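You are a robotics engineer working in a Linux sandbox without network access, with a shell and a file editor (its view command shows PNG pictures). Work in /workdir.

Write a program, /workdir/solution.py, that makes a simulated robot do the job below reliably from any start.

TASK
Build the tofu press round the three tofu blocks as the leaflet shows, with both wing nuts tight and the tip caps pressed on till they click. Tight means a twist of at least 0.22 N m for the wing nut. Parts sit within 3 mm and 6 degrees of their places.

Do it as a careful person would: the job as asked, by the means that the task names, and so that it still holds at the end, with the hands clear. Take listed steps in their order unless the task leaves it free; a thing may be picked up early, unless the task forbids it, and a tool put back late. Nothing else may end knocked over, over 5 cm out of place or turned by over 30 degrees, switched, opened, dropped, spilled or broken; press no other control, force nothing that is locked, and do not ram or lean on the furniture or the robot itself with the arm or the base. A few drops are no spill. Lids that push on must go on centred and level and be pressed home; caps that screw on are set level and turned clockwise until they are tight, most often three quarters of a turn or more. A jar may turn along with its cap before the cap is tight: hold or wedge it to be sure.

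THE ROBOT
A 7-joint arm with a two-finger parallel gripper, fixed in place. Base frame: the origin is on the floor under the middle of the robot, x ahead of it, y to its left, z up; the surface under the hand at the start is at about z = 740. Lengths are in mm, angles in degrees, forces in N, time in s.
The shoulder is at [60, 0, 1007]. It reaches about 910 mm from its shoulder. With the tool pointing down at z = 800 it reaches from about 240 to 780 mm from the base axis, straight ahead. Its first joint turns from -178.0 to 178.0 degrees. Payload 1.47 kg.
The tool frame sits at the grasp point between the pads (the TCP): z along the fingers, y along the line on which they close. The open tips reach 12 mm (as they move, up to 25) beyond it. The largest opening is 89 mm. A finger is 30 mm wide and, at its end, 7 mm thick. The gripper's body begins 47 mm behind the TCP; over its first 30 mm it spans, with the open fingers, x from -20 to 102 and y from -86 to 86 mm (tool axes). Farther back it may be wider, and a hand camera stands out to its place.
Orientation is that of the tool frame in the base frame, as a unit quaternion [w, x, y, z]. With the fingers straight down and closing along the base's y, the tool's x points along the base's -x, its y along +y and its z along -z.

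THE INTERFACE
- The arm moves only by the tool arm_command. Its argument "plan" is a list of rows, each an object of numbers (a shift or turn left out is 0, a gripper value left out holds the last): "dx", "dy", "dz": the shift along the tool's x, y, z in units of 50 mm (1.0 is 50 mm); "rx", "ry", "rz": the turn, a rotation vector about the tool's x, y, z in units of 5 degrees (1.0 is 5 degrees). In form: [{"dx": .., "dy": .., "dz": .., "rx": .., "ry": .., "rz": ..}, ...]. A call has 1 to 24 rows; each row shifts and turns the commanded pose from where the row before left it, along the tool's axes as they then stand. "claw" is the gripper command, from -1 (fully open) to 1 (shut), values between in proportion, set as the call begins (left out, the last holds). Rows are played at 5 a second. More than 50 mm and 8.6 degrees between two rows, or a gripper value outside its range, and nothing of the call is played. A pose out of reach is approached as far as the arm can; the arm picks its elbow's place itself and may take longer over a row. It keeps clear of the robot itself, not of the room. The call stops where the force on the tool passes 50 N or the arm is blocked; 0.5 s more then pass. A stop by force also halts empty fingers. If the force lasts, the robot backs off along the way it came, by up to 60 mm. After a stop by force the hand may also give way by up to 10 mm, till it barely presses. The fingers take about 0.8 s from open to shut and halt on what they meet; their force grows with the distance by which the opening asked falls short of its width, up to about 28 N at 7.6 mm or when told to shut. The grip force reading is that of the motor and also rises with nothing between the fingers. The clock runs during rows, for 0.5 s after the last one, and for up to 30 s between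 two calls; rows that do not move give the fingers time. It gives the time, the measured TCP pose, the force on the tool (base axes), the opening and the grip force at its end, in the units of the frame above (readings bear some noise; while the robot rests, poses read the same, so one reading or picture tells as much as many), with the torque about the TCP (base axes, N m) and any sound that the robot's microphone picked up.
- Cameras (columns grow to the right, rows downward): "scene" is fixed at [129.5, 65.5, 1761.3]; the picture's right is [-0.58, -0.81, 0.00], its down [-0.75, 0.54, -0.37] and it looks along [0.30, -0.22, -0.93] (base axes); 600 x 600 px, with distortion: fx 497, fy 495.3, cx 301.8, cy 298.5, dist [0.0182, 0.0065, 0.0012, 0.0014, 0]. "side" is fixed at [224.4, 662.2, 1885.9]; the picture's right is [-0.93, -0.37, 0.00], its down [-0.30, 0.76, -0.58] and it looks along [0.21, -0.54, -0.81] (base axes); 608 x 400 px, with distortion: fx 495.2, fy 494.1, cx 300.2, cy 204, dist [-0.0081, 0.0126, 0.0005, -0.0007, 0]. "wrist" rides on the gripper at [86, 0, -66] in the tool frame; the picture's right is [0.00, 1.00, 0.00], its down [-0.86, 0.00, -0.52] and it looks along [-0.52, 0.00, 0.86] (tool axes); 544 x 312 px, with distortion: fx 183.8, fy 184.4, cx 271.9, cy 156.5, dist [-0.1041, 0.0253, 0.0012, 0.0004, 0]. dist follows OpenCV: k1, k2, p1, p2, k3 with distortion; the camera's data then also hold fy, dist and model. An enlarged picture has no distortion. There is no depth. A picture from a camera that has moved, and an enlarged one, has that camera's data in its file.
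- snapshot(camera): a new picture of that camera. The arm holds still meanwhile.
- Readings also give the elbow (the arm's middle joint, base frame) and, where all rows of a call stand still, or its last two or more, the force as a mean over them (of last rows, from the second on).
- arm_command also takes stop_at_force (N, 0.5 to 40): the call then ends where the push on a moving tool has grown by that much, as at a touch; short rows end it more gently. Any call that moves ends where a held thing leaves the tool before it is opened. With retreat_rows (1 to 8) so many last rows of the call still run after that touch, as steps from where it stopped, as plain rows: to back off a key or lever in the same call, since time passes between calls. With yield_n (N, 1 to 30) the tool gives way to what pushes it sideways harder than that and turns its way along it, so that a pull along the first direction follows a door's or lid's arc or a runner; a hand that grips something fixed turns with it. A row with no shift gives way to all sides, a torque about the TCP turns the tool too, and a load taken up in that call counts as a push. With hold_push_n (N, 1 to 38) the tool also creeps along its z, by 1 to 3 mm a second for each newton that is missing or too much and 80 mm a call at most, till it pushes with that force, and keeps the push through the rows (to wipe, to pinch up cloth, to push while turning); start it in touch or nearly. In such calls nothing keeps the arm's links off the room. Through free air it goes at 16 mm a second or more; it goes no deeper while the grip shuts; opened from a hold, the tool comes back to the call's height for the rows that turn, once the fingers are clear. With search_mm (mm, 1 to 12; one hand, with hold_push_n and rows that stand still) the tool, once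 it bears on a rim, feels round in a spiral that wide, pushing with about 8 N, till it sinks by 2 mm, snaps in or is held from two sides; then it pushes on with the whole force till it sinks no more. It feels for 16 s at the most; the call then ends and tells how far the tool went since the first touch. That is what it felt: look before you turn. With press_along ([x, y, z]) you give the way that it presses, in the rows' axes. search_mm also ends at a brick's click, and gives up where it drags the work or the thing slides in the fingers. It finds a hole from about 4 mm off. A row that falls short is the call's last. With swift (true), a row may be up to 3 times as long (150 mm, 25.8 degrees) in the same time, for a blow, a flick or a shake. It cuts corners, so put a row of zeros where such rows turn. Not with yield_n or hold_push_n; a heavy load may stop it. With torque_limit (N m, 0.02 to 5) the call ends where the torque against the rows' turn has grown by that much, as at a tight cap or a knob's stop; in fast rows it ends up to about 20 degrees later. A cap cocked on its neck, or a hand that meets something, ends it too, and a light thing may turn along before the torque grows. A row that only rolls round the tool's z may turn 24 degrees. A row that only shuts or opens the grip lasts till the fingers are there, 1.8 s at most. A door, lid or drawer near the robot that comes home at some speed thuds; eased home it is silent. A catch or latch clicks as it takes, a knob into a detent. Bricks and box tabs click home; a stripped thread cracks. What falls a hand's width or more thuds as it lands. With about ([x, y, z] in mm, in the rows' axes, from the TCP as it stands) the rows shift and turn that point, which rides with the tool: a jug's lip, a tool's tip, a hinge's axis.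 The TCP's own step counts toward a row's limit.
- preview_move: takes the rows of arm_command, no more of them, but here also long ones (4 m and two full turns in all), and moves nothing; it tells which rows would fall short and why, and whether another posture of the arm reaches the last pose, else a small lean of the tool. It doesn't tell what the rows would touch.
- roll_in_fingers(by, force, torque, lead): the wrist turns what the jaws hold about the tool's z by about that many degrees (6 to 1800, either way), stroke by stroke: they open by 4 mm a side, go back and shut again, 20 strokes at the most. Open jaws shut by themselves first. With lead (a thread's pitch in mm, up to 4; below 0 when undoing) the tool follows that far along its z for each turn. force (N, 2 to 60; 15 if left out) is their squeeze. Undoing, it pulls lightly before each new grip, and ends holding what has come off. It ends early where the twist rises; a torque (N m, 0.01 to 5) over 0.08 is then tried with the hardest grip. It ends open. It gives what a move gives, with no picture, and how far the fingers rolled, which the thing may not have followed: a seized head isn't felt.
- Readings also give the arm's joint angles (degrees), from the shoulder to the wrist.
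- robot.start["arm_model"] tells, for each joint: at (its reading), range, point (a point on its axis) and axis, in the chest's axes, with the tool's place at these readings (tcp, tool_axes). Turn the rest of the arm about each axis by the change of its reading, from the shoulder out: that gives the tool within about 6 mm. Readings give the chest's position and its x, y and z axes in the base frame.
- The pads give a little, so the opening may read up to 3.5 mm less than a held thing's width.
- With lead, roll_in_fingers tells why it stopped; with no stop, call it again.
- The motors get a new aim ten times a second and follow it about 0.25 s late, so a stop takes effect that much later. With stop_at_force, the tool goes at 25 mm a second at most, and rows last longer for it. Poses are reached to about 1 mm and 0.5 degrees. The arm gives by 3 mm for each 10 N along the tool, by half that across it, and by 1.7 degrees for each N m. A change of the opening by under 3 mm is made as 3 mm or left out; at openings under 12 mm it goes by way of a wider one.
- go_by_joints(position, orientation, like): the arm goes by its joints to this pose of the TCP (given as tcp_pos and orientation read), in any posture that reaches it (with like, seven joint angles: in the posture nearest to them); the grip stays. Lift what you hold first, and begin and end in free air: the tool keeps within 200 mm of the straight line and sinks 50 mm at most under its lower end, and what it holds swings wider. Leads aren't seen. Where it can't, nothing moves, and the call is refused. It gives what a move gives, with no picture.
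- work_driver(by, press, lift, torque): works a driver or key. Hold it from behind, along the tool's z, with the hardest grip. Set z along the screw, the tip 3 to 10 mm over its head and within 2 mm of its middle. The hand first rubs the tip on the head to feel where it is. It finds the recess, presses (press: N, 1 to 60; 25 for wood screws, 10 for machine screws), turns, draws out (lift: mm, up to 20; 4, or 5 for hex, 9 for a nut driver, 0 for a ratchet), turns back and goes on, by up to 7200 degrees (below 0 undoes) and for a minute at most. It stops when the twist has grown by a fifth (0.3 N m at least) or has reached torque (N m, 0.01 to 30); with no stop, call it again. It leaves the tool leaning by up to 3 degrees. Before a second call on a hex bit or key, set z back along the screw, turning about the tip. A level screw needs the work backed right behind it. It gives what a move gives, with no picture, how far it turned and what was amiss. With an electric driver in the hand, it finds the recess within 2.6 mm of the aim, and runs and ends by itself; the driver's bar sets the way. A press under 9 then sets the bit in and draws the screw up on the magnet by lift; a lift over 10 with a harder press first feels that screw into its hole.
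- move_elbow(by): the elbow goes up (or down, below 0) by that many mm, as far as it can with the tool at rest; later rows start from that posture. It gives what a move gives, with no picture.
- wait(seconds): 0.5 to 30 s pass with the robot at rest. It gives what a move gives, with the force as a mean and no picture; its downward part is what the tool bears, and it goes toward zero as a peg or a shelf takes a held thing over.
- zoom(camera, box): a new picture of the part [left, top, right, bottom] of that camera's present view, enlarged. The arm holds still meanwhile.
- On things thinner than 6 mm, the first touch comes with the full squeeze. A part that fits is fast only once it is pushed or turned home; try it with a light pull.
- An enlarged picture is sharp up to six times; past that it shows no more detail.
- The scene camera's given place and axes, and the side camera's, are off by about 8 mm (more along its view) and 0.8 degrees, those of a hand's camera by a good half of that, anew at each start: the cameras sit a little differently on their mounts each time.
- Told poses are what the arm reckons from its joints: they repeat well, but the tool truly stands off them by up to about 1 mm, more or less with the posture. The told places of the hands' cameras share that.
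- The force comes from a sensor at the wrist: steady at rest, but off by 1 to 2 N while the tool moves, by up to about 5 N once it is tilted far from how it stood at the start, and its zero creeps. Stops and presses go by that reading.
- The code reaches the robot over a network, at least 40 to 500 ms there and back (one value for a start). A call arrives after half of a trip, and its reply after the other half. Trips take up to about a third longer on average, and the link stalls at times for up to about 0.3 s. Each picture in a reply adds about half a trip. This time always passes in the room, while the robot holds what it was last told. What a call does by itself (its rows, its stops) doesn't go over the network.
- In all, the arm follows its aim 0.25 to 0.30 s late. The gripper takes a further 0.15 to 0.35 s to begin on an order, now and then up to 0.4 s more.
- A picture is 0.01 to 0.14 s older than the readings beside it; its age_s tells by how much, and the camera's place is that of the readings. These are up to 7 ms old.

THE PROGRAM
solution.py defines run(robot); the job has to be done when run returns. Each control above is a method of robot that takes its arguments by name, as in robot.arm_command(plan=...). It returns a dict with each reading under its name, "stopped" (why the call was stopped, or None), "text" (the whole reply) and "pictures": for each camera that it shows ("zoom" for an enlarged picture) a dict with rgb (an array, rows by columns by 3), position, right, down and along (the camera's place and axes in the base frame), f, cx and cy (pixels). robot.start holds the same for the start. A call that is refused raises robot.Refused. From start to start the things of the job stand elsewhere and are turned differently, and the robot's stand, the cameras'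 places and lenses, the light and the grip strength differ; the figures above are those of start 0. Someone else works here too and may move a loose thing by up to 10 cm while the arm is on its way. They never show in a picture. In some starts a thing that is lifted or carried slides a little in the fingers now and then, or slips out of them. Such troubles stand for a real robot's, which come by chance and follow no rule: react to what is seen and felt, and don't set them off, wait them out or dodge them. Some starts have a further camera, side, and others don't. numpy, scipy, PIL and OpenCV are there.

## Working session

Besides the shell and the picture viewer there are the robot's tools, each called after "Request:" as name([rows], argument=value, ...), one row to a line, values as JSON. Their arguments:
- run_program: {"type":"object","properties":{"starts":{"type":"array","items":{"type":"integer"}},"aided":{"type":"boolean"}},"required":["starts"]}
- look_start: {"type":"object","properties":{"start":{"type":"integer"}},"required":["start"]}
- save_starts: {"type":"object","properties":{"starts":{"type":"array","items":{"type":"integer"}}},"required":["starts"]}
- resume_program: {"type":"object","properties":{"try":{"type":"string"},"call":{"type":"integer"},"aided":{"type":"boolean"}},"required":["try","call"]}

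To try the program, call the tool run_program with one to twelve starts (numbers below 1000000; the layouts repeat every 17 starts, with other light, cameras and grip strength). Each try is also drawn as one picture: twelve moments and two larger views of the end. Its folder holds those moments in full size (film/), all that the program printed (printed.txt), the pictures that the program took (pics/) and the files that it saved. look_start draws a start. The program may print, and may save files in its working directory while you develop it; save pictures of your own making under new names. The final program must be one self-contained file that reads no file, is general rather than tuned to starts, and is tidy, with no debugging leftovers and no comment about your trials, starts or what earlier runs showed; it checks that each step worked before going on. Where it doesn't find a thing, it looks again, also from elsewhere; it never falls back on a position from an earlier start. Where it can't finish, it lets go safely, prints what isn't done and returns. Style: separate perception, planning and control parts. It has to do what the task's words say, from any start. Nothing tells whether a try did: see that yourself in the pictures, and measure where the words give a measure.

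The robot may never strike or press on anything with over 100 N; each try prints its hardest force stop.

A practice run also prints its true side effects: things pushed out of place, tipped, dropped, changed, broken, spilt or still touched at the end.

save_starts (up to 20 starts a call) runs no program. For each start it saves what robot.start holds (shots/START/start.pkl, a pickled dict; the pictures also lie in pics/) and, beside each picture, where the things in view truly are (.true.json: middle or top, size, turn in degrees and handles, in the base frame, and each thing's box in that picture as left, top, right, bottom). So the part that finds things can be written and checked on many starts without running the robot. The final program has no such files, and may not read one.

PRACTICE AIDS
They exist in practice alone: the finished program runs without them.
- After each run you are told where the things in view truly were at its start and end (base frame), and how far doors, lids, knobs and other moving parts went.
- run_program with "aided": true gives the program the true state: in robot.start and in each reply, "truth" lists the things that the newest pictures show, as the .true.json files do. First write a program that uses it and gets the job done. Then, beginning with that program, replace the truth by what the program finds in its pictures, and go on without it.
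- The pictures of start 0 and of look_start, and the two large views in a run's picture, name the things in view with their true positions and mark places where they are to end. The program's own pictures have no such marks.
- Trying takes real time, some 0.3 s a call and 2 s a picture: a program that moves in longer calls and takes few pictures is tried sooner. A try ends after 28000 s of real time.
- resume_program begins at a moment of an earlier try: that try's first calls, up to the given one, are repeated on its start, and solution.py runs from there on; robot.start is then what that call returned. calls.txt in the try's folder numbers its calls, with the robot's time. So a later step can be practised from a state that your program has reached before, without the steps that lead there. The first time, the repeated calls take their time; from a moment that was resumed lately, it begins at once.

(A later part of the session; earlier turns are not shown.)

```bash
cd /workdir && cat src/e_plan.py src/f_grasp.py
```

```text
from d_detect import *  # BUILD-DROP

# ======================================================================================
# Planning: the arm's reach, the room that the hand needs, viewpoints and ways
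# ======================================================================================


class Kinematics:
    """The arm's geometry. Postures keep the elbow straight above the arm's line."""

    FREE = [0, 1, 3, 4, 5, 6]
    FARTHEST_BACK, ELBOW_BEND, LEAST_WRIST_BEND = -34.0, (37.0, 172.0), 10.0

    def __init__(self, start):
        model = start["arm_model"]
        chest = pose(start["chest position"], np.transpose(start["chest axes"]))
        self.at = np.array(model["at"], float)
        self.low, self.high = (np.array(model["range"], float) + [6, -6]).T
        self.low[1], (self.low[3], self.high[3]) = self.FARTHEST_BACK, self.ELBOW_BEND
        self.points = apply(chest, model["point"])
        self.axes = unit(np.array(model["axis"]) @ chest[:3, :3].T)
        self.tool = chest @ pose(model["tcp"], Rotation.from_matrix(np.transpose(model["tool_axes"])).as_matrix())
        self.shoulder = self.points[0]
        self.twists = np.zeros((7, 4, 4))
        for twist, point, axis in zip(self.twists, self.points, self.axes):
            twist[:3, :3] = np.cross(np.eye(3), axis)
            twist[:3, 3] = np.cross(point, axis)
        wrist = apply(inverse(self.tool), self.points[5])
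        self.wrist_aside, self.wrist_behind = np.linalg.norm(wrist[:2]), -wrist[2]
        self.spans = [np.linalg.norm(self.forward(bend * np.eye(7)[3])[1][5] - self.shoulder) for bend in self.ELBOW_BEND]

    def forward(self, joints):
        """The tool's pose, and each joint's point and axis."""
        angles = np.radians(joints - self.at)[:, None, None]
        steps = np.eye(4) + np.sin(angles) * self.twists + (1 - np.cos(angles)) * (self.twists @ self.twists)
        links = np.array(list(itertools.accumulate(steps, np.matmul)))
        return (links[-1] @ self.tool, np.einsum("nij,nj->ni", links[:, :3, :3], self.points) + links[:, :3, 3],
                np.einsum("nij,nj->ni", links[:, :3, :3], self.axes))

    def outward(self, point):
        """The level direction from the shoulder to a point."""
        return unit((point - self.shoulder) * [1, 1, 0])

    def to_wrist(self, tools):
        return tools[..., :3, 3] - self.wrist_behind * tools[..., :3, 2] - self.shoulder

    def may_reach(self, tools):
        """A quick test for one pose or many: whether the wrist is neither too near nor too far."""
        wrist = self.to_wrist(tools)
        aside = np.linalg.norm(np.cross(wrist, tools[..., :3, 2]), axis=-1)
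        straight = np.hypot((wrist * tools[..., :3, 2]).sum(-1), aside - self.wrist_aside)
        return (straight < self.spans[0]) & (straight > self.spans[1]) & (np.linalg.norm(wrist[..., :2], axis=-1) > 190)

    def solve(self, goal):
        """The joint angles for a pose of the tool, or None if it is out of easy reach."""
        if not self.may_reach(goal):
            return None
        bearing = heading(self.to_wrist(goal))
        upright = turn_between(goal[:3, 2], -Z) @ goal[:3, 0]
        joints = np.array([bearing, 0, 0, 110, 0, 70, wrap(bearing - heading(upright))], float)
        for _ in range(30):
            tool, points, axes = self.forward(joints)
            error = np.concatenate([goal[:3, 3] - tool[:3, 3],
                                    200 * cv2.Rodrigues(goal[:3, :3] @ tool[:3, :3].T)[0].ravel()])
            if np.linalg.norm(error) < 0.3:
                joints = wrap(joints)
                easy = abs(joints[5]) > self.LEAST_WRIST_BEND and abs(joints[4]) < 110
                return joints if easy and (joints > self.low).all() and (joints < self.high).all() else None
            jacobian = np.hstack([np.cross(axes, tool[:3, 3] - points), 200 * axes])[self.FREE]
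            step = np.degrees(np.linalg.solve(jacobian @ jacobian.T + 30 * np.eye(6), jacobian @ error))
            joints[self.FREE] += step * min(1.0, 25 / np.abs(step).max())
        return None

    def balls(self, joints):
        """Centres of the balls that cover the wrist, and of those that cover the forearm."""
        tool, points, _ = self.forward(joints)
        return (tool[:3, 3] - np.outer((185, 225, 265), tool[:3, 2]),
                points[5] + np.outer((0, 0.2, 0.4, 0.7), points[3] - points[5]))


@dataclass(eq=False)
class Part:
    """One part: where it was last seen, and its place in the press once it is built in."""

    kind: Kind
    frame: np.ndarray
    place: np.ndarray = None


class World:
    """What is known to stand on the table."""

    def __init__(self, kinematics, table):
        self.kinematics, self.table = kinematics, table
        self.base = None
        self.mats, self.fixtures, self.parts = [], [], []
        self.grasps_tried = []
        self.column = Shape(40).rod(0, 0, 72, -400, 70), pose(kinematics.shoulder)

    def set_base(self, frame):
        for part in self.parts:
            if part.place is not None:
                part.frame = frame @ inverse(self.base) @ part.frame
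        self.base = frame

    def things(self, without=None):
        """Shapes and poses of the base and the parts."""
        found = [(part.kind.shape, part.frame) for part in self.parts if part is not without]
        return found + ([(BASE.shape, self.base)] if self.base is not None else [])

    def loose(self, kind):
        return [part for part in self.parts if part.kind is kind and part.place is None]

    def over_base(self, frame):
        return bool((np.abs(apply(inverse(self.base), frame[:3, 3])[:2]) < BASE.shape.bounds[1, :2]).all())

    def missing(self, kind):
        return len(kind.places) - sum(part.kind is kind for part in self.parts)

    def obstacles(self, without=None):
        return self.things(without) + self.mats + self.fixtures + [self.column]

    def ground(self, points):
        """The height of the table or mat under points."""
        height = np.full(np.shape(points)[:-1], self.table)
        for shape, frame in self.mats:
            inside = (np.abs(apply(inverse(frame), points)[..., :2]) < shape.corners.max(0)[:2]).all(-1)
            height = np.where(inside, self.table + MAT_THICKNESS, height)
        return height

    def rested(self, kind, frame):
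        """A measured pose, set exactly on the ground if it lies flat there."""
        drop = frame[2, 3] - kind.below(frame) - self.ground(frame[:3, 3])
        return shifted(frame, -drop * Z) if gap(kind.levelled(frame), frame)[1] < 0.5 and abs(drop) < 2.5 else frame

    def spots(self, centre, radius, step, heights=(0,)):
        """Points in a circle, at some heights above the table, where things may stand."""
        axis = np.arange(-radius, radius + 1, step)
        points = grid(axis, axis, heights)
        points = points[np.linalg.norm(points[:, :2], axis=1) <= radius] + [centre[0], centre[1], self.table]
        return points[np.linalg.norm((points - self.kinematics.shoulder)[:, :2], axis=1) > 160]


class Relief:
    """A height map of all that stands on the table (but for one part), grown by a margin."""

    HALF_SIZE, WRIST_RADIUS, ARM_RADIUS = 1150, 47.0, 62.0

    def __init__(self, world, margin, without=None):
        self.world, self.obstacles, self.cell = world, world.obstacles(without), max(1.0, margin / 3)
        axis = np.arange(-self.HALF_SIZE, self.HALF_SIZE, self.cell) + self.cell / 2
        self.heights = np.full((len(axis), len(axis)), world.table + margin, np.float32)
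        for shape, frame in self.obstacles:
            corners = apply(frame, shape.corners)
            window = tuple(slice(*np.searchsorted(axis, [v.min() - 1.4 * margin, v.max() + 1.4 * margin]))
                           for v in corners.T[:2])
            x, y = np.float32(axis[window[0], None]), np.float32(axis[window[1]])
            for normals, offsets in shape.solids:
                normals = normals @ frame[:3, :3].T
                top, bottom = np.inf, -np.inf
                for (a, b, c), d in zip((normals + 1e-5 * Z).tolist(), (offsets + margin + normals @ frame[:3, 3]).tolist()):
                    height = (d - a * x) / c - b * y / c
                    top, bottom = (np.minimum(top, height), bottom) if c > 0 else (top, np.maximum(bottom, height))
                self.heights[window] = np.maximum(self.heights[window], np.where(top > bottom, top, 0))

    def clears(self, frames, points):
        """Whether points that are given in a frame (or in each of many frames) all lie above the relief."""
        x, y, z = np.moveaxis(np.float32(frames[..., :3, :3] @ points.T + frames[..., :3, 3:]), -2, 0)
        i, j = (np.clip((v + self.HALF_SIZE) / self.cell, 0, len(self.heights) - 1).astype(int) for v in (x, y))
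        return (z > self.heights[i, j]).all(-1)

    def clears_arm(self, joints):
        groups = zip(self.world.kinematics.balls(joints), (self.WRIST_RADIUS, self.ARM_RADIUS))
        return not any(balls[:, 2].min() < self.world.table + radius + 10
                       or any(shape.touches(apply(inverse(frame), balls), radius) for shape, frame in self.obstacles)
                       for balls, radius in groups)

    def reaches(self, tool):
        """Whether the arm has a posture for a pose that keeps it clear."""
        joints = self.world.kinematics.solve(tool)
        return joints is not None and self.clears_arm(joints)


def pointing_down(yaw):
    """The tool's axes with the fingers straight down and the camera toward a heading."""
    return turn(Z, yaw) @ np.diag([1.0, -1.0, -1.0])


def leaning(bearing, tilt):
    """The direction that leans from straight up toward a heading."""
    return turn(Z, bearing) @ turn(Y, tilt) @ Z


def plan_view(world, target, distance, wish, rolls=(0, 40, -40, 80, -80, 120, -120), unlike=(), subject=None):
    """A tool pose from which the camera sees a point, from about the wished direction, or None."""
    sight = CAMERA_MOUNT[:3, :3] @ unit([0, -0.3, 1])
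    bearing = heading(world.kinematics.outward(target))
    others = [leaning(a, tilt) for tilt in (12, 24, 36, 48) for a in range(0, 360, 30)]
    relief = Relief(world, 25)
    for direction in [wish] + sorted(others, key=lambda d: angle_between(d, wish)):
        eye = target + distance * direction
        if any(angle_between(direction, d) < 22 for d in unlike):
            continue
        if subject and any(shape.hides(apply(inverse(frame), eye), apply(inverse(frame), [target + 15 * direction]), 3)[0]
                           for shape, frame in world.things(subject) + world.fixtures):
            continue
        for roll in rolls:
            axes = pointing_down(bearing + roll)
            axes = turn_between(axes @ sight, -direction) @ axes
            tool = pose(eye - axes @ CAMERA_MOUNT[:3, 3], axes)
            if relief.clears(tool, gripper_shape(WIDEST).skin) and relief.reaches(tool):
                return tool
    return None


def plan_way(world, joints, goal, opening, load=None, part=None):
    """Poses and postures that lead by joint moves to a goal, as low as is clear; None if there are none.

    The load is the pose in the tool frame of a part that is carried.
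    """
    kinematics, tight, wide = world.kinematics, Relief(world, 2, part), Relief(world, 20, part)
    start, end = kinematics.forward(joints)[0], kinematics.solve(goal)
    body = np.vstack([gripper_shape(opening).hull] + ([apply(load, part.kind.shape.hull)] if part else []))

    def raised(tool, height):
        for inward in (0, 25, 60, 120, -40):
            lifted = shifted(tool, (height - tool[2, 3]) * Z - inward * kinematics.outward(tool[:3, 3]))
            posture = kinematics.solve(lifted)
            if posture is not None:
                return [(lifted, posture)]
        return []

    def is_clear(a, b):
        for share in spaced(0, 1, 1 / (np.abs((b - a) * [9, 9, 9, 7, 4, 4, 2]).max() / 12 + 1))[1:-1]:
            posture = a + share * (b - a)
            tool = kinematics.forward(posture)[0]
            away = min(np.abs(apply(tool - other, gripper_shape(opening).corners)).max() for other in (start, goal))
            if away > 12 and not ((wide if away > 70 else tight).clears(tool, body) and wide.clears_arm(posture)):
                return False
        return True

    if end is None:
        return None
    for height in world.table + np.array([0, 130, 170, 210, 250, 300, 360, 430]):
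        way = [step for tool in (start, goal) if height > tool[2, 3] + 10 for step in raised(tool, height)]
        way.append((goal, end))
        postures = [joints] + [posture for _, posture in way]
        if all(is_clear(a, b) for a, b in zip(postures, postures[1:])):
            return way
    return None
from e_plan import *  # BUILD-DROP

# ======================================================================================
# Planning: how to take a part so that it can be built in, or at least be put down better
# ======================================================================================

SPREADS, RELEASE, LIFT = (14.0, 7.0), 9.0, 25.0


@dataclass(eq=False)
class Grasp:
    """A part's pose in the tool frame, the width between the fingers, and how poor the hold is."""

    load: np.ndarray
    width: float
    cost: float = 0.0

    def standoff(self, kind):
        """How far the tool has to back off till the part is out from between the fingers."""
        points = apply(self.load, kind.shape.skin)
        return tip_depth(self.width) + 10 - points[np.abs(points[:, 0]) < PAD_HALF_WIDTH + 4, 2].min(initial=15)


@functools.lru_cache(maxsize=None)
def grasps_of(kind):
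    """All grasps that put enough of the pads on a part."""
    found = []
    for rank, hold in enumerate(kind.holds):
        options = []
        for pitch in {a + b for a in range(0, 360, 90) for b in (0, 5, 10, 15, 20, 30, 45, 60, 70, 75, 80, 85)}:
            approach = turn(hold.axis, pitch) @ np.roll(hold.axis, 1)
            axes = np.column_stack([np.cross(hold.axis, approach), hold.axis, approach])
            face = hold.face @ axes
            for offset, depth in itertools.product({s * o for o in hold.offsets for s in (-1, 1)}, hold.depths):
                strip = face[np.abs(face[:, 0] - offset) < PAD_HALF_WIDTH - 2]
                if len(strip):
                    tip = strip[:, 2].min() + depth
                    patch = strip[(strip[:, 2] < tip) & (strip[:, 2] > tip - PAD_LENGTH)]
                    options.append((patch, depth, pose((-offset, 0, tip_depth(hold.width) - tip), axes.T)))
        most = max(len(option[0]) for option in options)
        for patch, depth, load in options:
            if len(patch) >= min(0.35 * most, 30) and not gripper_shape(hold.width + 4).touches(apply(load, kind.shape.skin), 1):
                cost = 2 * rank + 2 * (1 - len(patch) / most) + 8 / depth + abs(patch[:, 0].mean()) / 25
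                found.append(Grasp(load, hold.width, cost + abs(patch[:, 0].mean() + load[0, 3]) / 8))
    return found


def alike(kind, frame, spins):
    """The poses that are as good as the given one."""
    return frame @ _turns_alike(kind, spins)


@functools.lru_cache(maxsize=None)
def _turns_alike(kind, spins):
    return np.array([twin @ pose(rotation=turn(Z, a)) for twin in kind.twins() for a in range(0, 180, 15 if spins else 180)])


class GraspPlanner:
    """Plans the handling of one part in the world as it stands."""

    def __init__(self, world, part, margin=1.0):
        self.world, self.part, self.kind = world, part, part.kind
        self.relief = Relief(world, margin, part)

    def _costs(self, tools, width):
        """For each tool pose, a cost for leaning and for a twisted wrist; infinite where it is clearly out."""
        tilt = np.degrees(np.arccos(np.clip(-tools[:, 2, 2], -1, 1)))
        outward = self.world.kinematics.outward(tools[:, :3, 3])
        twist = np.arccos(np.clip((outward * unit(np.cross(Z, tools[:, :3, 1]))).sum(1), -1, 1))
        possible = (tilt < 92) & self.world.kinematics.may_reach(tools)
        possible[possible] = self.relief.clears(tools[possible], gripper_shape(width).corners)
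        return np.where(possible, tilt / 15 + (twist / 2.2) ** 4 / 3, np.inf)

    def has_room(self, tool, width, opening):
        """Whether the hand can come to a pose along its fingers and work them there."""
        steps = ((0, width), (0, opening), (10, opening), (22, opening), (35, opening))
        return all(self.relief.clears(tool @ pose(-back * Z), gripper_shape(at).hull) for back, at in steps)

    def _reaches(self, tool, rise):
        return all(self.relief.reaches(at) for at in (shifted(tool, rise * Z), tool, tool @ pose(-35 * Z)))

    def _put(self, grasp, frames, rise):
        """The best of some poses at which the held part can be set down, or None."""
        tools = np.reshape(frames, (-1, 4, 4)) @ inverse(grasp.load)
        roomy = (i for i in by_cost(self._costs(tools, grasp.width))
                 if self.has_room(tools[i], grasp.width, grasp.width + RELEASE))
        return next((frames[i] for i in itertools.islice(roomy, 12) if self._reaches(tools[i], rise)), None)

    def insertion(self, grasp, place):
        """The pose at which the held part goes into its place in the press, or None."""
        kind, goal = self.kind, self.world.base @ place
        frames = (self._put(grasp, alike(kind, shifted(goal, height * Z), kind.on_post), kind.entry + 4 - height)
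                  for height in kind.slides)
        return next((frame for frame in frames if frame is not None), None)

    def _spots(self):
        """A few roomy spots on the mats, in easy reach."""
        world, radius = self.world, self.kind.radius
        room = MAT.shape.bounds[1] - min(radius, 60) - 3
        spots = np.vstack([apply(frame, grid(spaced(-room[0], room[0], 15), spaced(-room[1], room[1], 15), [5]))
                           for _, frame in world.mats])
        clearance = np.min([shape.distance(apply(inverse(frame), spots + 5 * Z))
                            for shape, frame in world.things(self.part) + world.fixtures], 0)
        reach = np.linalg.norm((spots - world.kinematics.shoulder)[:, :2], axis=1)
        chosen = []
        for i in np.argsort(0.1 * np.abs(reach - 540) - np.minimum(clearance, 75)):
            if clearance[i] > min(radius, 40) and all(np.linalg.norm(spots[i] - other) > 70 for other in chosen):
                chosen.append(spots[i])
        return chosen[:6]

    def staging(self, grasp, rest):
        """A pose on a free spot from which the held part settles with the given direction up, or None."""
        kind, frames = self.kind, []
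        for up in kind.ups(rest):
            level = turn_between(up, Z)
            closing = level @ grasp.load[1, :3]
            if abs(closing[2]) > 0.4 or (level @ grasp.load[2, :3])[2] > 0.4:
                continue
            tipping = np.arctan2((kind.shape.corners @ level.T @ np.cross(Z, closing)).max(), kind.below(level))
            for share in (0, 0.5, -0.5, 1, -1):
                rotation = turn(closing, share * min(0.55 * np.degrees(tipping), 22)) @ level
                frame = pose(kind.below(rotation) * Z, rotation)
                tool = frame @ inverse(grasp.load)
                if (apply(tool, gripper_shape(grasp.width).corners)[:, 2].min() > 1.2
                        and apply(tool, -185 * Z)[2] > Relief.WRIST_RADIUS + 3):
                    frames += [pose(spot, turn(Z, yaw)) @ frame for spot in self._spots for yaw in range(0, 360, 30)]
                    break
        return self._put(grasp, frames, 25)

    def _approaches(self, skews):
        """The tool poses for all grasps, each also askew by pairs of angles; their grasps' indices and costs."""
        grasps, found = grasps_of(self.kind), []
        holds, widths = np.array([inverse(grasp.load) for grasp in grasps]), np.array([grasp.width for grasp in grasps])
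        starts = alike(self.kind, self.kind.squared(self.part.frame), self.kind.round)
        for start, width, (tip, spin) in itertools.product(starts, np.unique(widths), skews):
            chosen = np.flatnonzero(widths == width)
            tools = start @ holds[chosen]
            pivots = tools[:, :3, 3] + 18 * tools[:, :3, 2]
            tools[:, :3, :3] = turn(Z, spin) @ turn(np.cross(Z, tools[0, :3, 1]), tip) @ tools[:, :3, :3]
            tools[:, :3, 3] = pivots - 18 * tools[:, :3, 2]
            costs = self._costs(tools, width) + [grasps[i].cost for i in chosen] + abs(tip) / 3 + abs(spin) / 6
            for tried in self.world.grasps_tried:
                askew = 2 - tools[:, :3, 2] @ tried[:3, 2] - np.abs(tools[:, :3, 1] @ tried[:3, 1])
                costs += 1.5 * np.exp(-((tools[:, :3, 3] - tried[:3, 3]) ** 2).sum(1) / 150 - askew / 0.05)
            found.append([values[np.isfinite(costs)] for values in (tools, chosen, costs)])
        return [np.concatenate(values) for values in zip(*found)]

    def _search(self, approaches, spread, rest, put):
        """The best approach whose grasp lets the part be put down with the given direction up."""
        kind, grasps, (tools, chosen, costs) = self.kind, grasps_of(self.kind), approaches
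        axes = np.array([grasp.load[:3, :3] for grasp in grasps])
        tilt = np.degrees(np.arccos(np.clip(-axes[:, 2] @ kind.ups(rest).T, -1, 1))).min(1)
        costs = costs + np.where((tilt < 112) & (np.abs(axes[:, 1] @ rest) < 0.3), tilt / 12, np.inf)[chosen]
        put, tries = functools.lru_cache(maxsize=None)(put), 0
        for i in by_cost(costs)[:4000]:
            tool, grasp = tools[i], grasps[chosen[i]]
            points = apply(inverse(tool) @ self.part.frame, kind.shape.skin)
            between = (np.abs(points[:, 0]) < PAD_HALF_WIDTH + 2) & (points[:, 2] < tip_depth(grasp.width) + 1)
            opening = min(WIDEST, 2 * np.abs(points[between, 1]).max(initial=grasp.width / 2) + spread)
            if self.has_room(tool, grasp.width, opening + 2) and put(grasp) is not None:
                if self._reaches(tool, LIFT):
                    return tool, grasp, opening
                tries += 1
                if tries > 200:
                    break
        return None

    def pick(self, place):
        """A tool pose, grasp and opening with which the part can be built in, or else be set down more handily.

        Where the fingers can't come square to it, they may tip or spin it a little as they close.
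        """
        kind = self.kind
        puts = [(Z, functools.partial(self.insertion, place=place))]
        puts += [(rest, functools.partial(self.staging, rest=rest)) for rest in kind.rests[:kind.resting(self.part.frame) + 1]]
        angles = [side * angle for angle in (8, 14, 20, 25) for side in (-1, 1)]
        for skews in ([(0, 0)], [(angle, 0) for angle in angles] + [(0, angle) for angle in angles if kind.radius < 40]):
            approaches = self._approaches(skews)
            for (rest, put), spread in itertools.product(puts, SPREADS):
                plan = self._search(approaches, spread, rest, put)
                if plan:
                    return plan
        return None

    def wrench(self):
        """A tool pose that has the wings of a nut between the fingers, and how far it can turn clockwise from there."""
        frame, width = self.part.frame, self.kind.holds[0].width
        position = frame[:3, 3] + (tip_depth(width) - 4) * Z
        bearing = heading(self.world.kinematics.outward(position))
        for last in bearing - np.array([90, 120, 60, 150, 30]):
            angle = (heading(frame[:3, 0]) + 90 - last - 10) % 180 + 10
            tools = [pose(position, pointing_down(yaw)) for yaw in np.linspace(last, last + max(angle, 180), 13)]
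            if all(self.has_room(tool, width, width + 14) for tool in tools) and all(map(self.relief.reaches, tools[::6])):
                return pose(position, pointing_down(last + angle)), angle
        return None

    def push(self):
        """A tool pose that has the shut fingers' tips on top of the part, or None."""
        frame = self.part.frame
        top = frame[:3, 3] + (self.kind.shape.bounds[1, 2] + tip_depth(0)) * Z
        tools = np.array([pose(top, pointing_down(heading(self.world.base[:3, 0]) + yaw)) for yaw in range(0, 360, 30)])
        return next((tools[i] for i in by_cost(self._costs(tools, 0))
                     if self.has_room(tools[i], 0, 0) and self._reaches(tools[i], LIFT)), None)


def by_cost(costs):
    """The indices of the finite costs, the least first."""
    return np.argsort(costs, kind="stable")[:np.isfinite(costs).sum()]
```

```bash
cd /workdir && cat src/g_control.py src/h_search.py
```

```text
from f_grasp import *  # BUILD-DROP

# ======================================================================================
# Control: the arm, the gripper and the wrist camera
# ======================================================================================


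class Setback(Exception):
    """A step did not work out."""


class Arm:
    """Moves the tool. It keeps an estimate of the commanded pose (aim), from which the rows of a call count."""

    def __init__(self, robot):
        self.robot, self.state = robot, robot.start
        self.aim, self.readings, self.sounds = self.tool, 1, ""

    @property
    def tool(self):
        return pose(self.state["tcp_pos"], Rotation.from_quat(np.roll(self.state["orientation"], -1)).as_matrix())

    @property
    def joints(self):
        return np.array(self.state["joint angles"], float)

    @property
    def opening(self):
        return float(self.state["grip_width"])

    @property
    def squeeze(self):
        return float(self.state["grasp_force"])

    @property
    def force(self):
        return np.array(self.state.get("mean force", self.state["wrist_force"]), float)

    @property
    def twist(self):
        """The torque against a clockwise turn of the fingers."""
        return float(np.array(self.state["torque"]) @ -self.tool[:3, 2])

    @property
    def clicked(self):
        return "snap" in self.sounds or "click" in self.sounds

    def _note(self, state):
        self.state = state
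        self.sounds += str(state.get("heard") or "")

    @staticmethod
    def _rows(start, goal, speed, spin):
        shift, rotation = goal[:3, 3] - start[:3, 3], turn_vector(start[:3, :3].T @ goal[:3, :3])
        angle = np.linalg.norm(rotation)
        count = int(np.ceil(max(np.linalg.norm(shift) / (speed / 5), angle / (spin / 5), 1)))
        rows = []
        for i in range(count):
            local = shift @ start[:3, :3] @ turn(rotation, angle * i / count)
            values = np.concatenate([local / 50, rotation / 5]) / count
            rows.append(dict(zip(("dx", "dy", "dz", "rx", "ry", "rz"), values.tolist())))
        return rows

    def move(self, *goals, speed=120.0, spin=35.0, settle=2, **limits):
        """Goes through poses in straight lines (mm and degrees a second). Returns why it stopped, if it did."""
        starts = (self.aim,) + goals[:-1]
        rows = [row for a, b in zip(starts, goals) for row in self._rows(a, b, speed, spin)] + [{}] * settle
        for first in range(0, len(rows), 24):
            self._note(self.robot.arm_command(plan=rows[first:first + 24], **limits))
            if self.state["stopped"]:
                self.aim, self.readings = self.tool, 1
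                return self.state["stopped"]
        tool, self.aim = self.tool, goals[-1]
        if np.linalg.norm(self.force) < 3 and gap(starts[-1], self.aim)[0] > 1.5:
            self.readings += 1
            error = np.concatenate([tool[:3, 3] - self.aim[:3, 3], np.radians(turn_vector(tool @ inverse(self.aim)))])
            self.aim = nudged(self.aim, error / (min(self.readings, 3) if np.linalg.norm(error[:3]) < 1.2 else 1.1))
        return None

    def approach(self, goal, touch):
        """Goes to a pose, slowly at the end, unless it touches something with that force. Returns whether it did."""
        last = shifted(goal, 6 * unit(self.aim[:3, 3] - goal[:3, 3]))
        return bool(self.move(last, speed=25, settle=0, stop_at_force=touch) or self.move(goal, speed=8, stop_at_force=touch))

    def settle_at(self, goal, points):
        """Brings some points of the tool frame exactly to a pose. The joints stick over short ways, so it takes a run-up."""
        for attempt in range(3):
            self.move(shifted(goal, turn(Z, 120 * attempt) @ [2, 0, 3]), goal, speed=40)
            if np.abs(apply(goal - self.tool, points)[:, :2]).max() < 0.35:
                return

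    def travel(self, world, goal, part=None, load=None):
        """Goes to a pose by a clear way; the load is the pose in the tool frame of a part that is carried."""
        way = plan_way(world, self.joints, goal, self.opening, load, part)
        if way is None:
            raise Setback("there is no clear way")
        for tool, joints in way:
            orientation = np.roll(Rotation.from_matrix(tool[:3, :3]).as_quat(), 1)
            try:
                self._note(self.robot.go_by_joints(position=tool[:3, 3].tolist(), orientation=orientation.tolist(),
                                                   like=joints.tolist()))
                self.aim, self.readings = self.tool, 1
            except self.robot.Refused:
                between = [world.kinematics.forward(posture)[0] for posture in np.linspace(self.joints, joints, 9)[1:-1]]
                self.move(*between, tool)
            if self.state["stopped"] or gap(self.tool, tool)[0] > 10:
                raise Setback(self.state["stopped"] or "the arm fell short")

    def grip(self, opening):
        claw = float(np.clip(1 - 2 * opening / WIDEST, -1, 1))
        self._note(self.robot.arm_command(plan=[{}], claw=claw))
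        if self.state["stopped"]:
            self.aim, self.readings = self.tool, 1
            self.rest()

    def rest(self):
        self._note(self.robot.wait(seconds=0.5))


class Camera:
    """Takes enlarged pictures with the wrist camera."""

    FIELD = np.array([1.5, 0.85])
    SHARPEST = 6.0

    def __init__(self, arm):
        self.arm, self.mount, self.tint = arm, CAMERA_MOUNT, np.zeros(3)
        lens = arm.robot.start["pictures"]["wrist"]
        self.size = np.array(lens["rgb"].shape[1::-1], float)
        self.matrix = np.array([[lens["f"], 0, lens["cx"]], [0, lens.get("fy", lens["f"]), lens["cy"]], [0, 0, 1]])
        self.distortion = np.array(lens.get("dist", np.zeros(5)), float)
        self.offsets = []

    def _zoom(self, low, high):
        """The picture of a box given in undistorted picture coordinates at a depth of 1."""
        rays = grid(np.linspace(low[0], high[0], 3), np.linspace(low[1], high[1], 3), [1])
        pixels = cv2.projectPoints(rays, np.zeros(3), np.zeros(3), self.matrix, self.distortion)[0][:, 0]
        box = np.clip([pixels.min(0) - 1, pixels.max(0) + 1], 0, self.size)
        return self.arm.robot.zoom(camera="wrist", box=box.ravel().tolist())["pictures"]["zoom"]

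    def _tool_at(self, picture):
        """The tool's pose from the camera's told place, which is finer than the arm's reading."""
        axes = Rotation.from_matrix(np.transpose([picture["right"], picture["down"], picture["along"]]))
        tool = pose(picture["position"], axes.as_matrix()) @ inverse(CAMERA_MOUNT)
        if len(self.offsets) < 15:
            self.offsets.append(self.arm.tool[:3, 3] - tool[:3, 3])
        return shifted(tool, np.median(self.offsets, 0))

    def view(self, points=None, tiles=1):
        """A view that shows the given points (or all ahead of the fingers), pieced from so many pictures."""
        low, high = -self.FIELD, self.FIELD * [1, 0.2]
        if points is not None:
            local = apply(inverse(self.arm.tool @ self.mount), points)
            flat = np.clip(local[:, :2] / np.maximum(local[:, 2:], 5), -self.FIELD, self.FIELD)
            low, high = flat.min(0), flat.max(0)
        whole = self.size / self.matrix[0, 0]
        layouts = [np.array([across, down]) for across in range(1, tiles + 1) for down in range(1, tiles // across + 1)]
        zooms = [min(self.SHARPEST, *(whole * layout / (high - low + 1e-6))) for layout in layouts]
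        best = int(np.argmax([zoom * 0.97 ** layout.prod() for zoom, layout in zip(zooms, layouts)]))
        layout, span = layouts[best], np.minimum(whole * layouts[best] / zooms[best], 2 * self.FIELD)
        low = np.clip((low + high - span) / 2, -self.FIELD, self.FIELD - span)
        cells = grid(range(layout[0]), range(layout[1]))
        pictures = [self._zoom(low + span * cell / layout, low + span * (cell + 1) / layout) for cell in cells]
        rgb, focal, centre = pictures[0]["rgb"], pictures[0]["f"], (pictures[0]["cx"], pictures[0]["cy"])
        if len(pictures) > 1:
            focal = max(picture["f"] for picture in pictures)
            centre, size = -low * focal, (span * focal).astype(int)
            rgb = np.zeros((size[1], size[0], 3), np.uint8)
            for cell, picture in zip(cells, pictures):
                scale = focal / picture["f"]
                warp = np.column_stack([scale * np.eye(2), centre - scale * np.array([picture["cx"], picture["cy"]])])
                left, top = (size * cell / layout).astype(int)
                rgb[top:, left:] = cv2.warpAffine(picture["rgb"], warp, size.tolist(), flags=cv2.INTER_CUBIC,
                                                  borderMode=cv2.BORDER_REPLICATE)[top:, left:]
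        return View(rgb, focal, centre, self._tool_at(pictures[-1]), self.mount, self.arm.opening, self.tint)
from g_control import *  # BUILD-DROP

# ======================================================================================
# The job: looking for things
# ======================================================================================


def drum(centre, radius, heights):
    return np.array([centre + turn(Z, angle) @ [radius, 0, height] for angle in range(0, 360, 30) for height in heights])


class Scout:
    """Takes the wrist camera round and keeps the world up to date."""

    OVERVIEW_HEIGHT, PATCH_RADIUS = 470.0, 230.0

    def __init__(self, arm, world):
        self.arm, self.world, self.camera = arm, world, Camera(arm)

    def _bearing(self, point):
        return heading(self.world.kinematics.outward(point))

    def _view_from(self, tool, points, tiles):
        """A list with the view from a pose; it is empty if the hand can't get there."""
        try:
            if tool is None:
                return []
            self.arm.travel(self.world, tool)
        except Setback:
            return []
        if self.arm.opening < WIDEST - 5:
            self.arm.grip(WIDEST)
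        self.arm.rest()
        view = self.camera.view(points, tiles)
        view.screens += [(shape, frame) for shape, frame in self.world.fixtures if shape is LEAFLET.shape]
        return [view]

    def _views_round(self, target, distance, directions, points, tiles, subject=None):
        views = []
        for direction in directions:
            used = [view.camera[:3, 3] - target for view in views]
            views += self._view_from(plan_view(self.world, target, distance, direction, unlike=used, subject=subject),
                                     points, tiles)
        return views

    def _overview(self, bearing, aside=0):
        reach, pitch = (400, 27) if aside else (460, 45)
        position = self.world.kinematics.shoulder * [1, 1, 0] + turn(Z, bearing + aside) @ [reach, 0, self.world.table]
        tool = pose(position + self.OVERVIEW_HEIGHT * Z, pointing_down(bearing + aside / 2) @ turn(Y, pitch))
        return self._view_from(tool, None, 4)

    def _table(self, step, heights=(0,), radius=950):
        return self.world.spots(self.world.kinematics.shoulder, radius, step, heights)

    def _spot_base(self, bearing):
        """Looks in one direction after another till the base is in view."""
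        for aside in (0, 35, -35, 70, -70, 105, -105):
            for view in self._overview(bearing + aside):
                view.tint = mat_tint([view], self._table(10))
                for fit in find(BASE, [view], self._table(BASE.grain), play=3, least=FAIR):
                    eye = view.camera[:3, 3]
                    position = eye + (fit.frame[:3, 3] - eye) * (self.world.table - eye[2]) / (fit.frame[2, 3] - eye[2])
                    yield pose(position, turn(Z, heading(fit.frame[:3, 0])))

    def survey(self, bearing):
        """Finds the base, the camera's true mount, the mats, the leaflet and the parts."""
        world, camera = self.world, self.camera
        for world.base in self._spot_base(bearing):
            middle = world.base[:3, 3] + 50 * Z
            bearing = self._bearing(middle)
            overviews = [view for aside in (-28, 0, 28) for view in self._overview(bearing, aside)]
            outline, views = np.vstack([drum(middle, 150, [-45]), drum(middle, 115, [100])]), []
            for side, roll in ((-90, -150), (180, -75), (-90, 0), (90, 0), (180, 75), (90, 150)):
                views += self._view_from(plan_view(world, middle, 370, leaning(bearing + side, 31), (roll, 0.7 * roll)),
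                                         outline, 2)
            fit, mount = calibrate(views + overviews, world.base)
            if fit.edges > FAIR:
                break
        else:
            raise Setback("the base of the press was not found")
        world.base, world.table = fit.frame, fit.frame[2, 3] - 0.4
        camera.mount, camera.tint = mount, mat_tint(overviews, self._table(10))
        for view in overviews:
            view.tint = camera.tint
        self._find_furniture(overviews)
        mats, views = sorted((frame for _, frame in world.mats), key=lambda frame: gap(frame, self.arm.tool)[0]), []
        for mat in mats:
            views += self._patch_views(mat[:3, 3])
            self._find_rack(mat, views[-3:])
        self._collect(LEAFLET_ORDER, views, [mat[:3, 3] for mat in mats], self.PATCH_RADIUS)
        self._collect(LEAFLET_ORDER, overviews, [world.kinematics.shoulder], 950)

    def _find_furniture(self, overviews):
        world = self.world
        for fit in find(LEAFLET, [overviews[len(overviews) // 2]], self._table(LEAFLET.grain, radius=1100), play=2):
            world.fixtures.append((LEAFLET.shape, judged(LEAFLET, fit.frame, overviews, (6, 4, 2, 1)).frame))
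        for view in overviews:
            view.screens += world.fixtures
        for fit in find(MAT, overviews, self._table(MAT.grain), 2, least=FAIR):
            position = (*fit.frame[:2, 3], world.table + MAT_THICKNESS / 2)
            world.mats.append((MAT.shape, pose(position, turn(Z, heading(fit.frame[:3, 0])))))

    def _find_rack(self, mat, views):
        rack = rack_shape()
        fit = max((fit_shape(rack, mat @ twin, views, (3, 2, 1, 0.6), (mat @ twin, stiffness(1, 0.1))) for twin in MAT.twins()),
                  key=lambda fit: fit.edges)
        if fit.edges > 0.15:
            self.world.fixtures.append((rack, fit.frame))

    def _collect(self, kinds, views, centres, radius, heights=(0, MAT_THICKNESS)):
        """Adds to the world the parts that the views show round some points and that it still lacks."""
        world = self.world
        for kind in sorted(kinds, key=lambda kind: -kind.radius):
            if views and world.missing(kind):
                levels = heights + (MAT_THICKNESS + 8,) * (kind is BAR)
                spots = np.vstack([world.spots(centre, radius, kind.grain, levels) for centre in centres])
                for fit in find(kind, views, spots, world.missing(kind), world.things() + world.fixtures[:1]):
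                    world.parts.append(Part(kind, world.rested(kind, fit.frame)))

    def _patch_views(self, centre, turned=0):
        """Looks over a patch of the table from three sides."""
        target = np.append(centre[:2], self.world.table + MAT_THICKNESS)
        sides = [leaning(self._bearing(target) + side + turned, 21) for side in (90, 180, -90)]
        return self._views_round(target, 470, sides, drum(target, self.PATCH_RADIUS, (0, 30)), 4)

    def search(self, kind, near):
        """Looks for a missing part: round a point first, then farther and farther from it."""
        world, lacking = self.world, self.world.missing(kind)
        patches = self._table(260, radius=800)
        patches = patches[np.argsort(np.linalg.norm(patches - near, axis=1) + np.linalg.norm(patches - world.base[:3, 3], axis=1))]
        for i, centre in enumerate([near, near] + list(patches[:10])):
            heights = (0, MAT_THICKNESS) if i != 1 else (0, 10, 18, 27, 45, 70, 78, 100, 112)
            self._collect([kind], self._patch_views(centre, 45 * (i % 2)), [centre], self.PATCH_RADIUS, heights)
            if world.missing(kind) < lacking:
                return
        raise Setback(f"the {kind.name} was not found")

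    def _close_views(self, part, turned=0):
        kind, frame = part.kind, part.frame
        bearing, tilt = heading(frame[:3, 0]) + 50, 24
        if kind.round:
            bearing, tilt = (heading(frame[:3, 2]), 34) if abs(frame[2, 2]) < 0.5 else (self._bearing(frame[:3, 3]) + 90, 24)
        points = drum(frame[:3, 3], kind.radius + 12, (-kind.radius / 3, kind.radius / 3))
        sides = [leaning(bearing + side + turned, tilt) for side in (0, 180)]
        views = self._views_round(frame[:3, 3], 165 + kind.radius, sides, points, 1, part)
        for view in views:
            view.screens += self._near(part)
        return views

    def _near(self, part):
        return [(shape, frame) for shape, frame in self.world.things(part) if gap(frame, part.frame)[0] < 170]

    def inspect(self, part):
        """Measures a loose part from close by. Returns the views, or None if it is not there."""
        for turned in (0, 80):
            views = self._close_views(part, turned)
            if views:
                fit = polished(part.kind, part.frame, views, self.world.table)
                if fit.score < SURE:
                    spots = self.world.spots(part.frame[:3, 3], 20, part.kind.grain, (0, MAT_THICKNESS))
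                    fit = max([fit] + find(part.kind, views, spots, 1, self._near(part)), key=lambda fit: fit.score)
                if fit.score > GOOD:
                    part.frame = self.world.rested(part.kind, fit.frame)
                    return views
                if fit.score < FAIR / 2:
                    break
        return None

    def glance(self, part, views):
        """A last look from where the hand stands. Returns the part's pose, or None if it is no longer there."""
        kind = part.kind
        view = self.camera.view(apply(part.frame, kind.shape.corners * 1.2))
        view.screens += self._near(part)
        alone = judged(kind, part.frame, [view], (1.5, 1, 0.6), (part.frame, stiffness(0.2, 0.3)))
        if alone.edges < FAIR or kind.mismatch(alone.frame, part.frame) > 3:
            return None
        return self.world.rested(kind, fit_shape(kind.shape, part.frame, views + [view], (0.8, 0.5, 0.4),
                                                 (part.frame, stiffness(1, (0.03, 0.03, 1)))).frame)

    def held(self, part, load, proof):
        """Where a held part sits in the hand."""
        view = self.camera.view(apply(self.arm.tool @ load, part.kind.shape.corners * (1 + 12 / part.kind.radius)),
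                                1 + 2 * (part.kind.radius > 50))
        return fit_in_hand(part.kind, load, view, proof)

    def check_base(self, part, load):
        """The base's pose as seen from where the hand stands with a part, or None if it is no longer there."""
        world = self.world
        view = self.camera.view(apply(world.base, BASE.shape.skin), 4)
        view.screens += [(other.kind.shape, other.frame) for other in world.parts if other.place is not None]
        view.screens += [(part.kind.shape, view.tool @ load)]
        fit = fit_shape(BASE.shape, world.base, [view], (2.5, 1.5, 1, 0.6, 0.4),
                        (world.base, stiffness((1, 1, 0.01), (0.002, 0.002, 0.3))))
        if view.shows(apply(world.base, BASE.shape.skin)).mean() < 0.1:
            return world.base
        return self._on_table(fit.frame) if fit.edges > FAIR else None

    def _on_table(self, base):
        return pose((*base[:2, 3], self.world.base[2, 3]), turn(Z, heading(base[:3, 0])))

    def find_base_again(self):
        world = self.world
        for turned in (0, 45):
            views = self._patch_views(world.base[:3, 3], turned)
            for fit in find(BASE, views, world.spots(world.base[:3, 3], 150, BASE.grain), least=FAIR / 2):
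                frame = min((fit.frame @ twin for twin in BASE.twins()), key=lambda frame: gap(frame, world.base)[1])
                return world.set_base(self._on_table(frame))
        raise Setback("the base of the press was not found")

    def examine(self, part):
        """Measures a part that has been put in its place or above it."""
        kind, views = part.kind, self._close_views(part)
        seat = pose((self.world.base @ part.place)[:3, 3], part.frame[:3, :3])
        starts = [shifted(seat, height * Z) @ pose(rotation=turn(Z, angle))
                  for height in np.arange(0, max(kind.slides) + 9, 3) for angle in ((0, -20, 20) if kind is NUT else (0,))]
        if not views:
            raise Setback(f"the {kind.name} can't be looked at")
        return max((judged(kind, start, views, (2, 1.5, 1, 0.6, 0.4), (start, stiffness(0.5, (0.5, 0.5, 5)))) for start in starts),
                   key=lambda fit: fit.edges)
```

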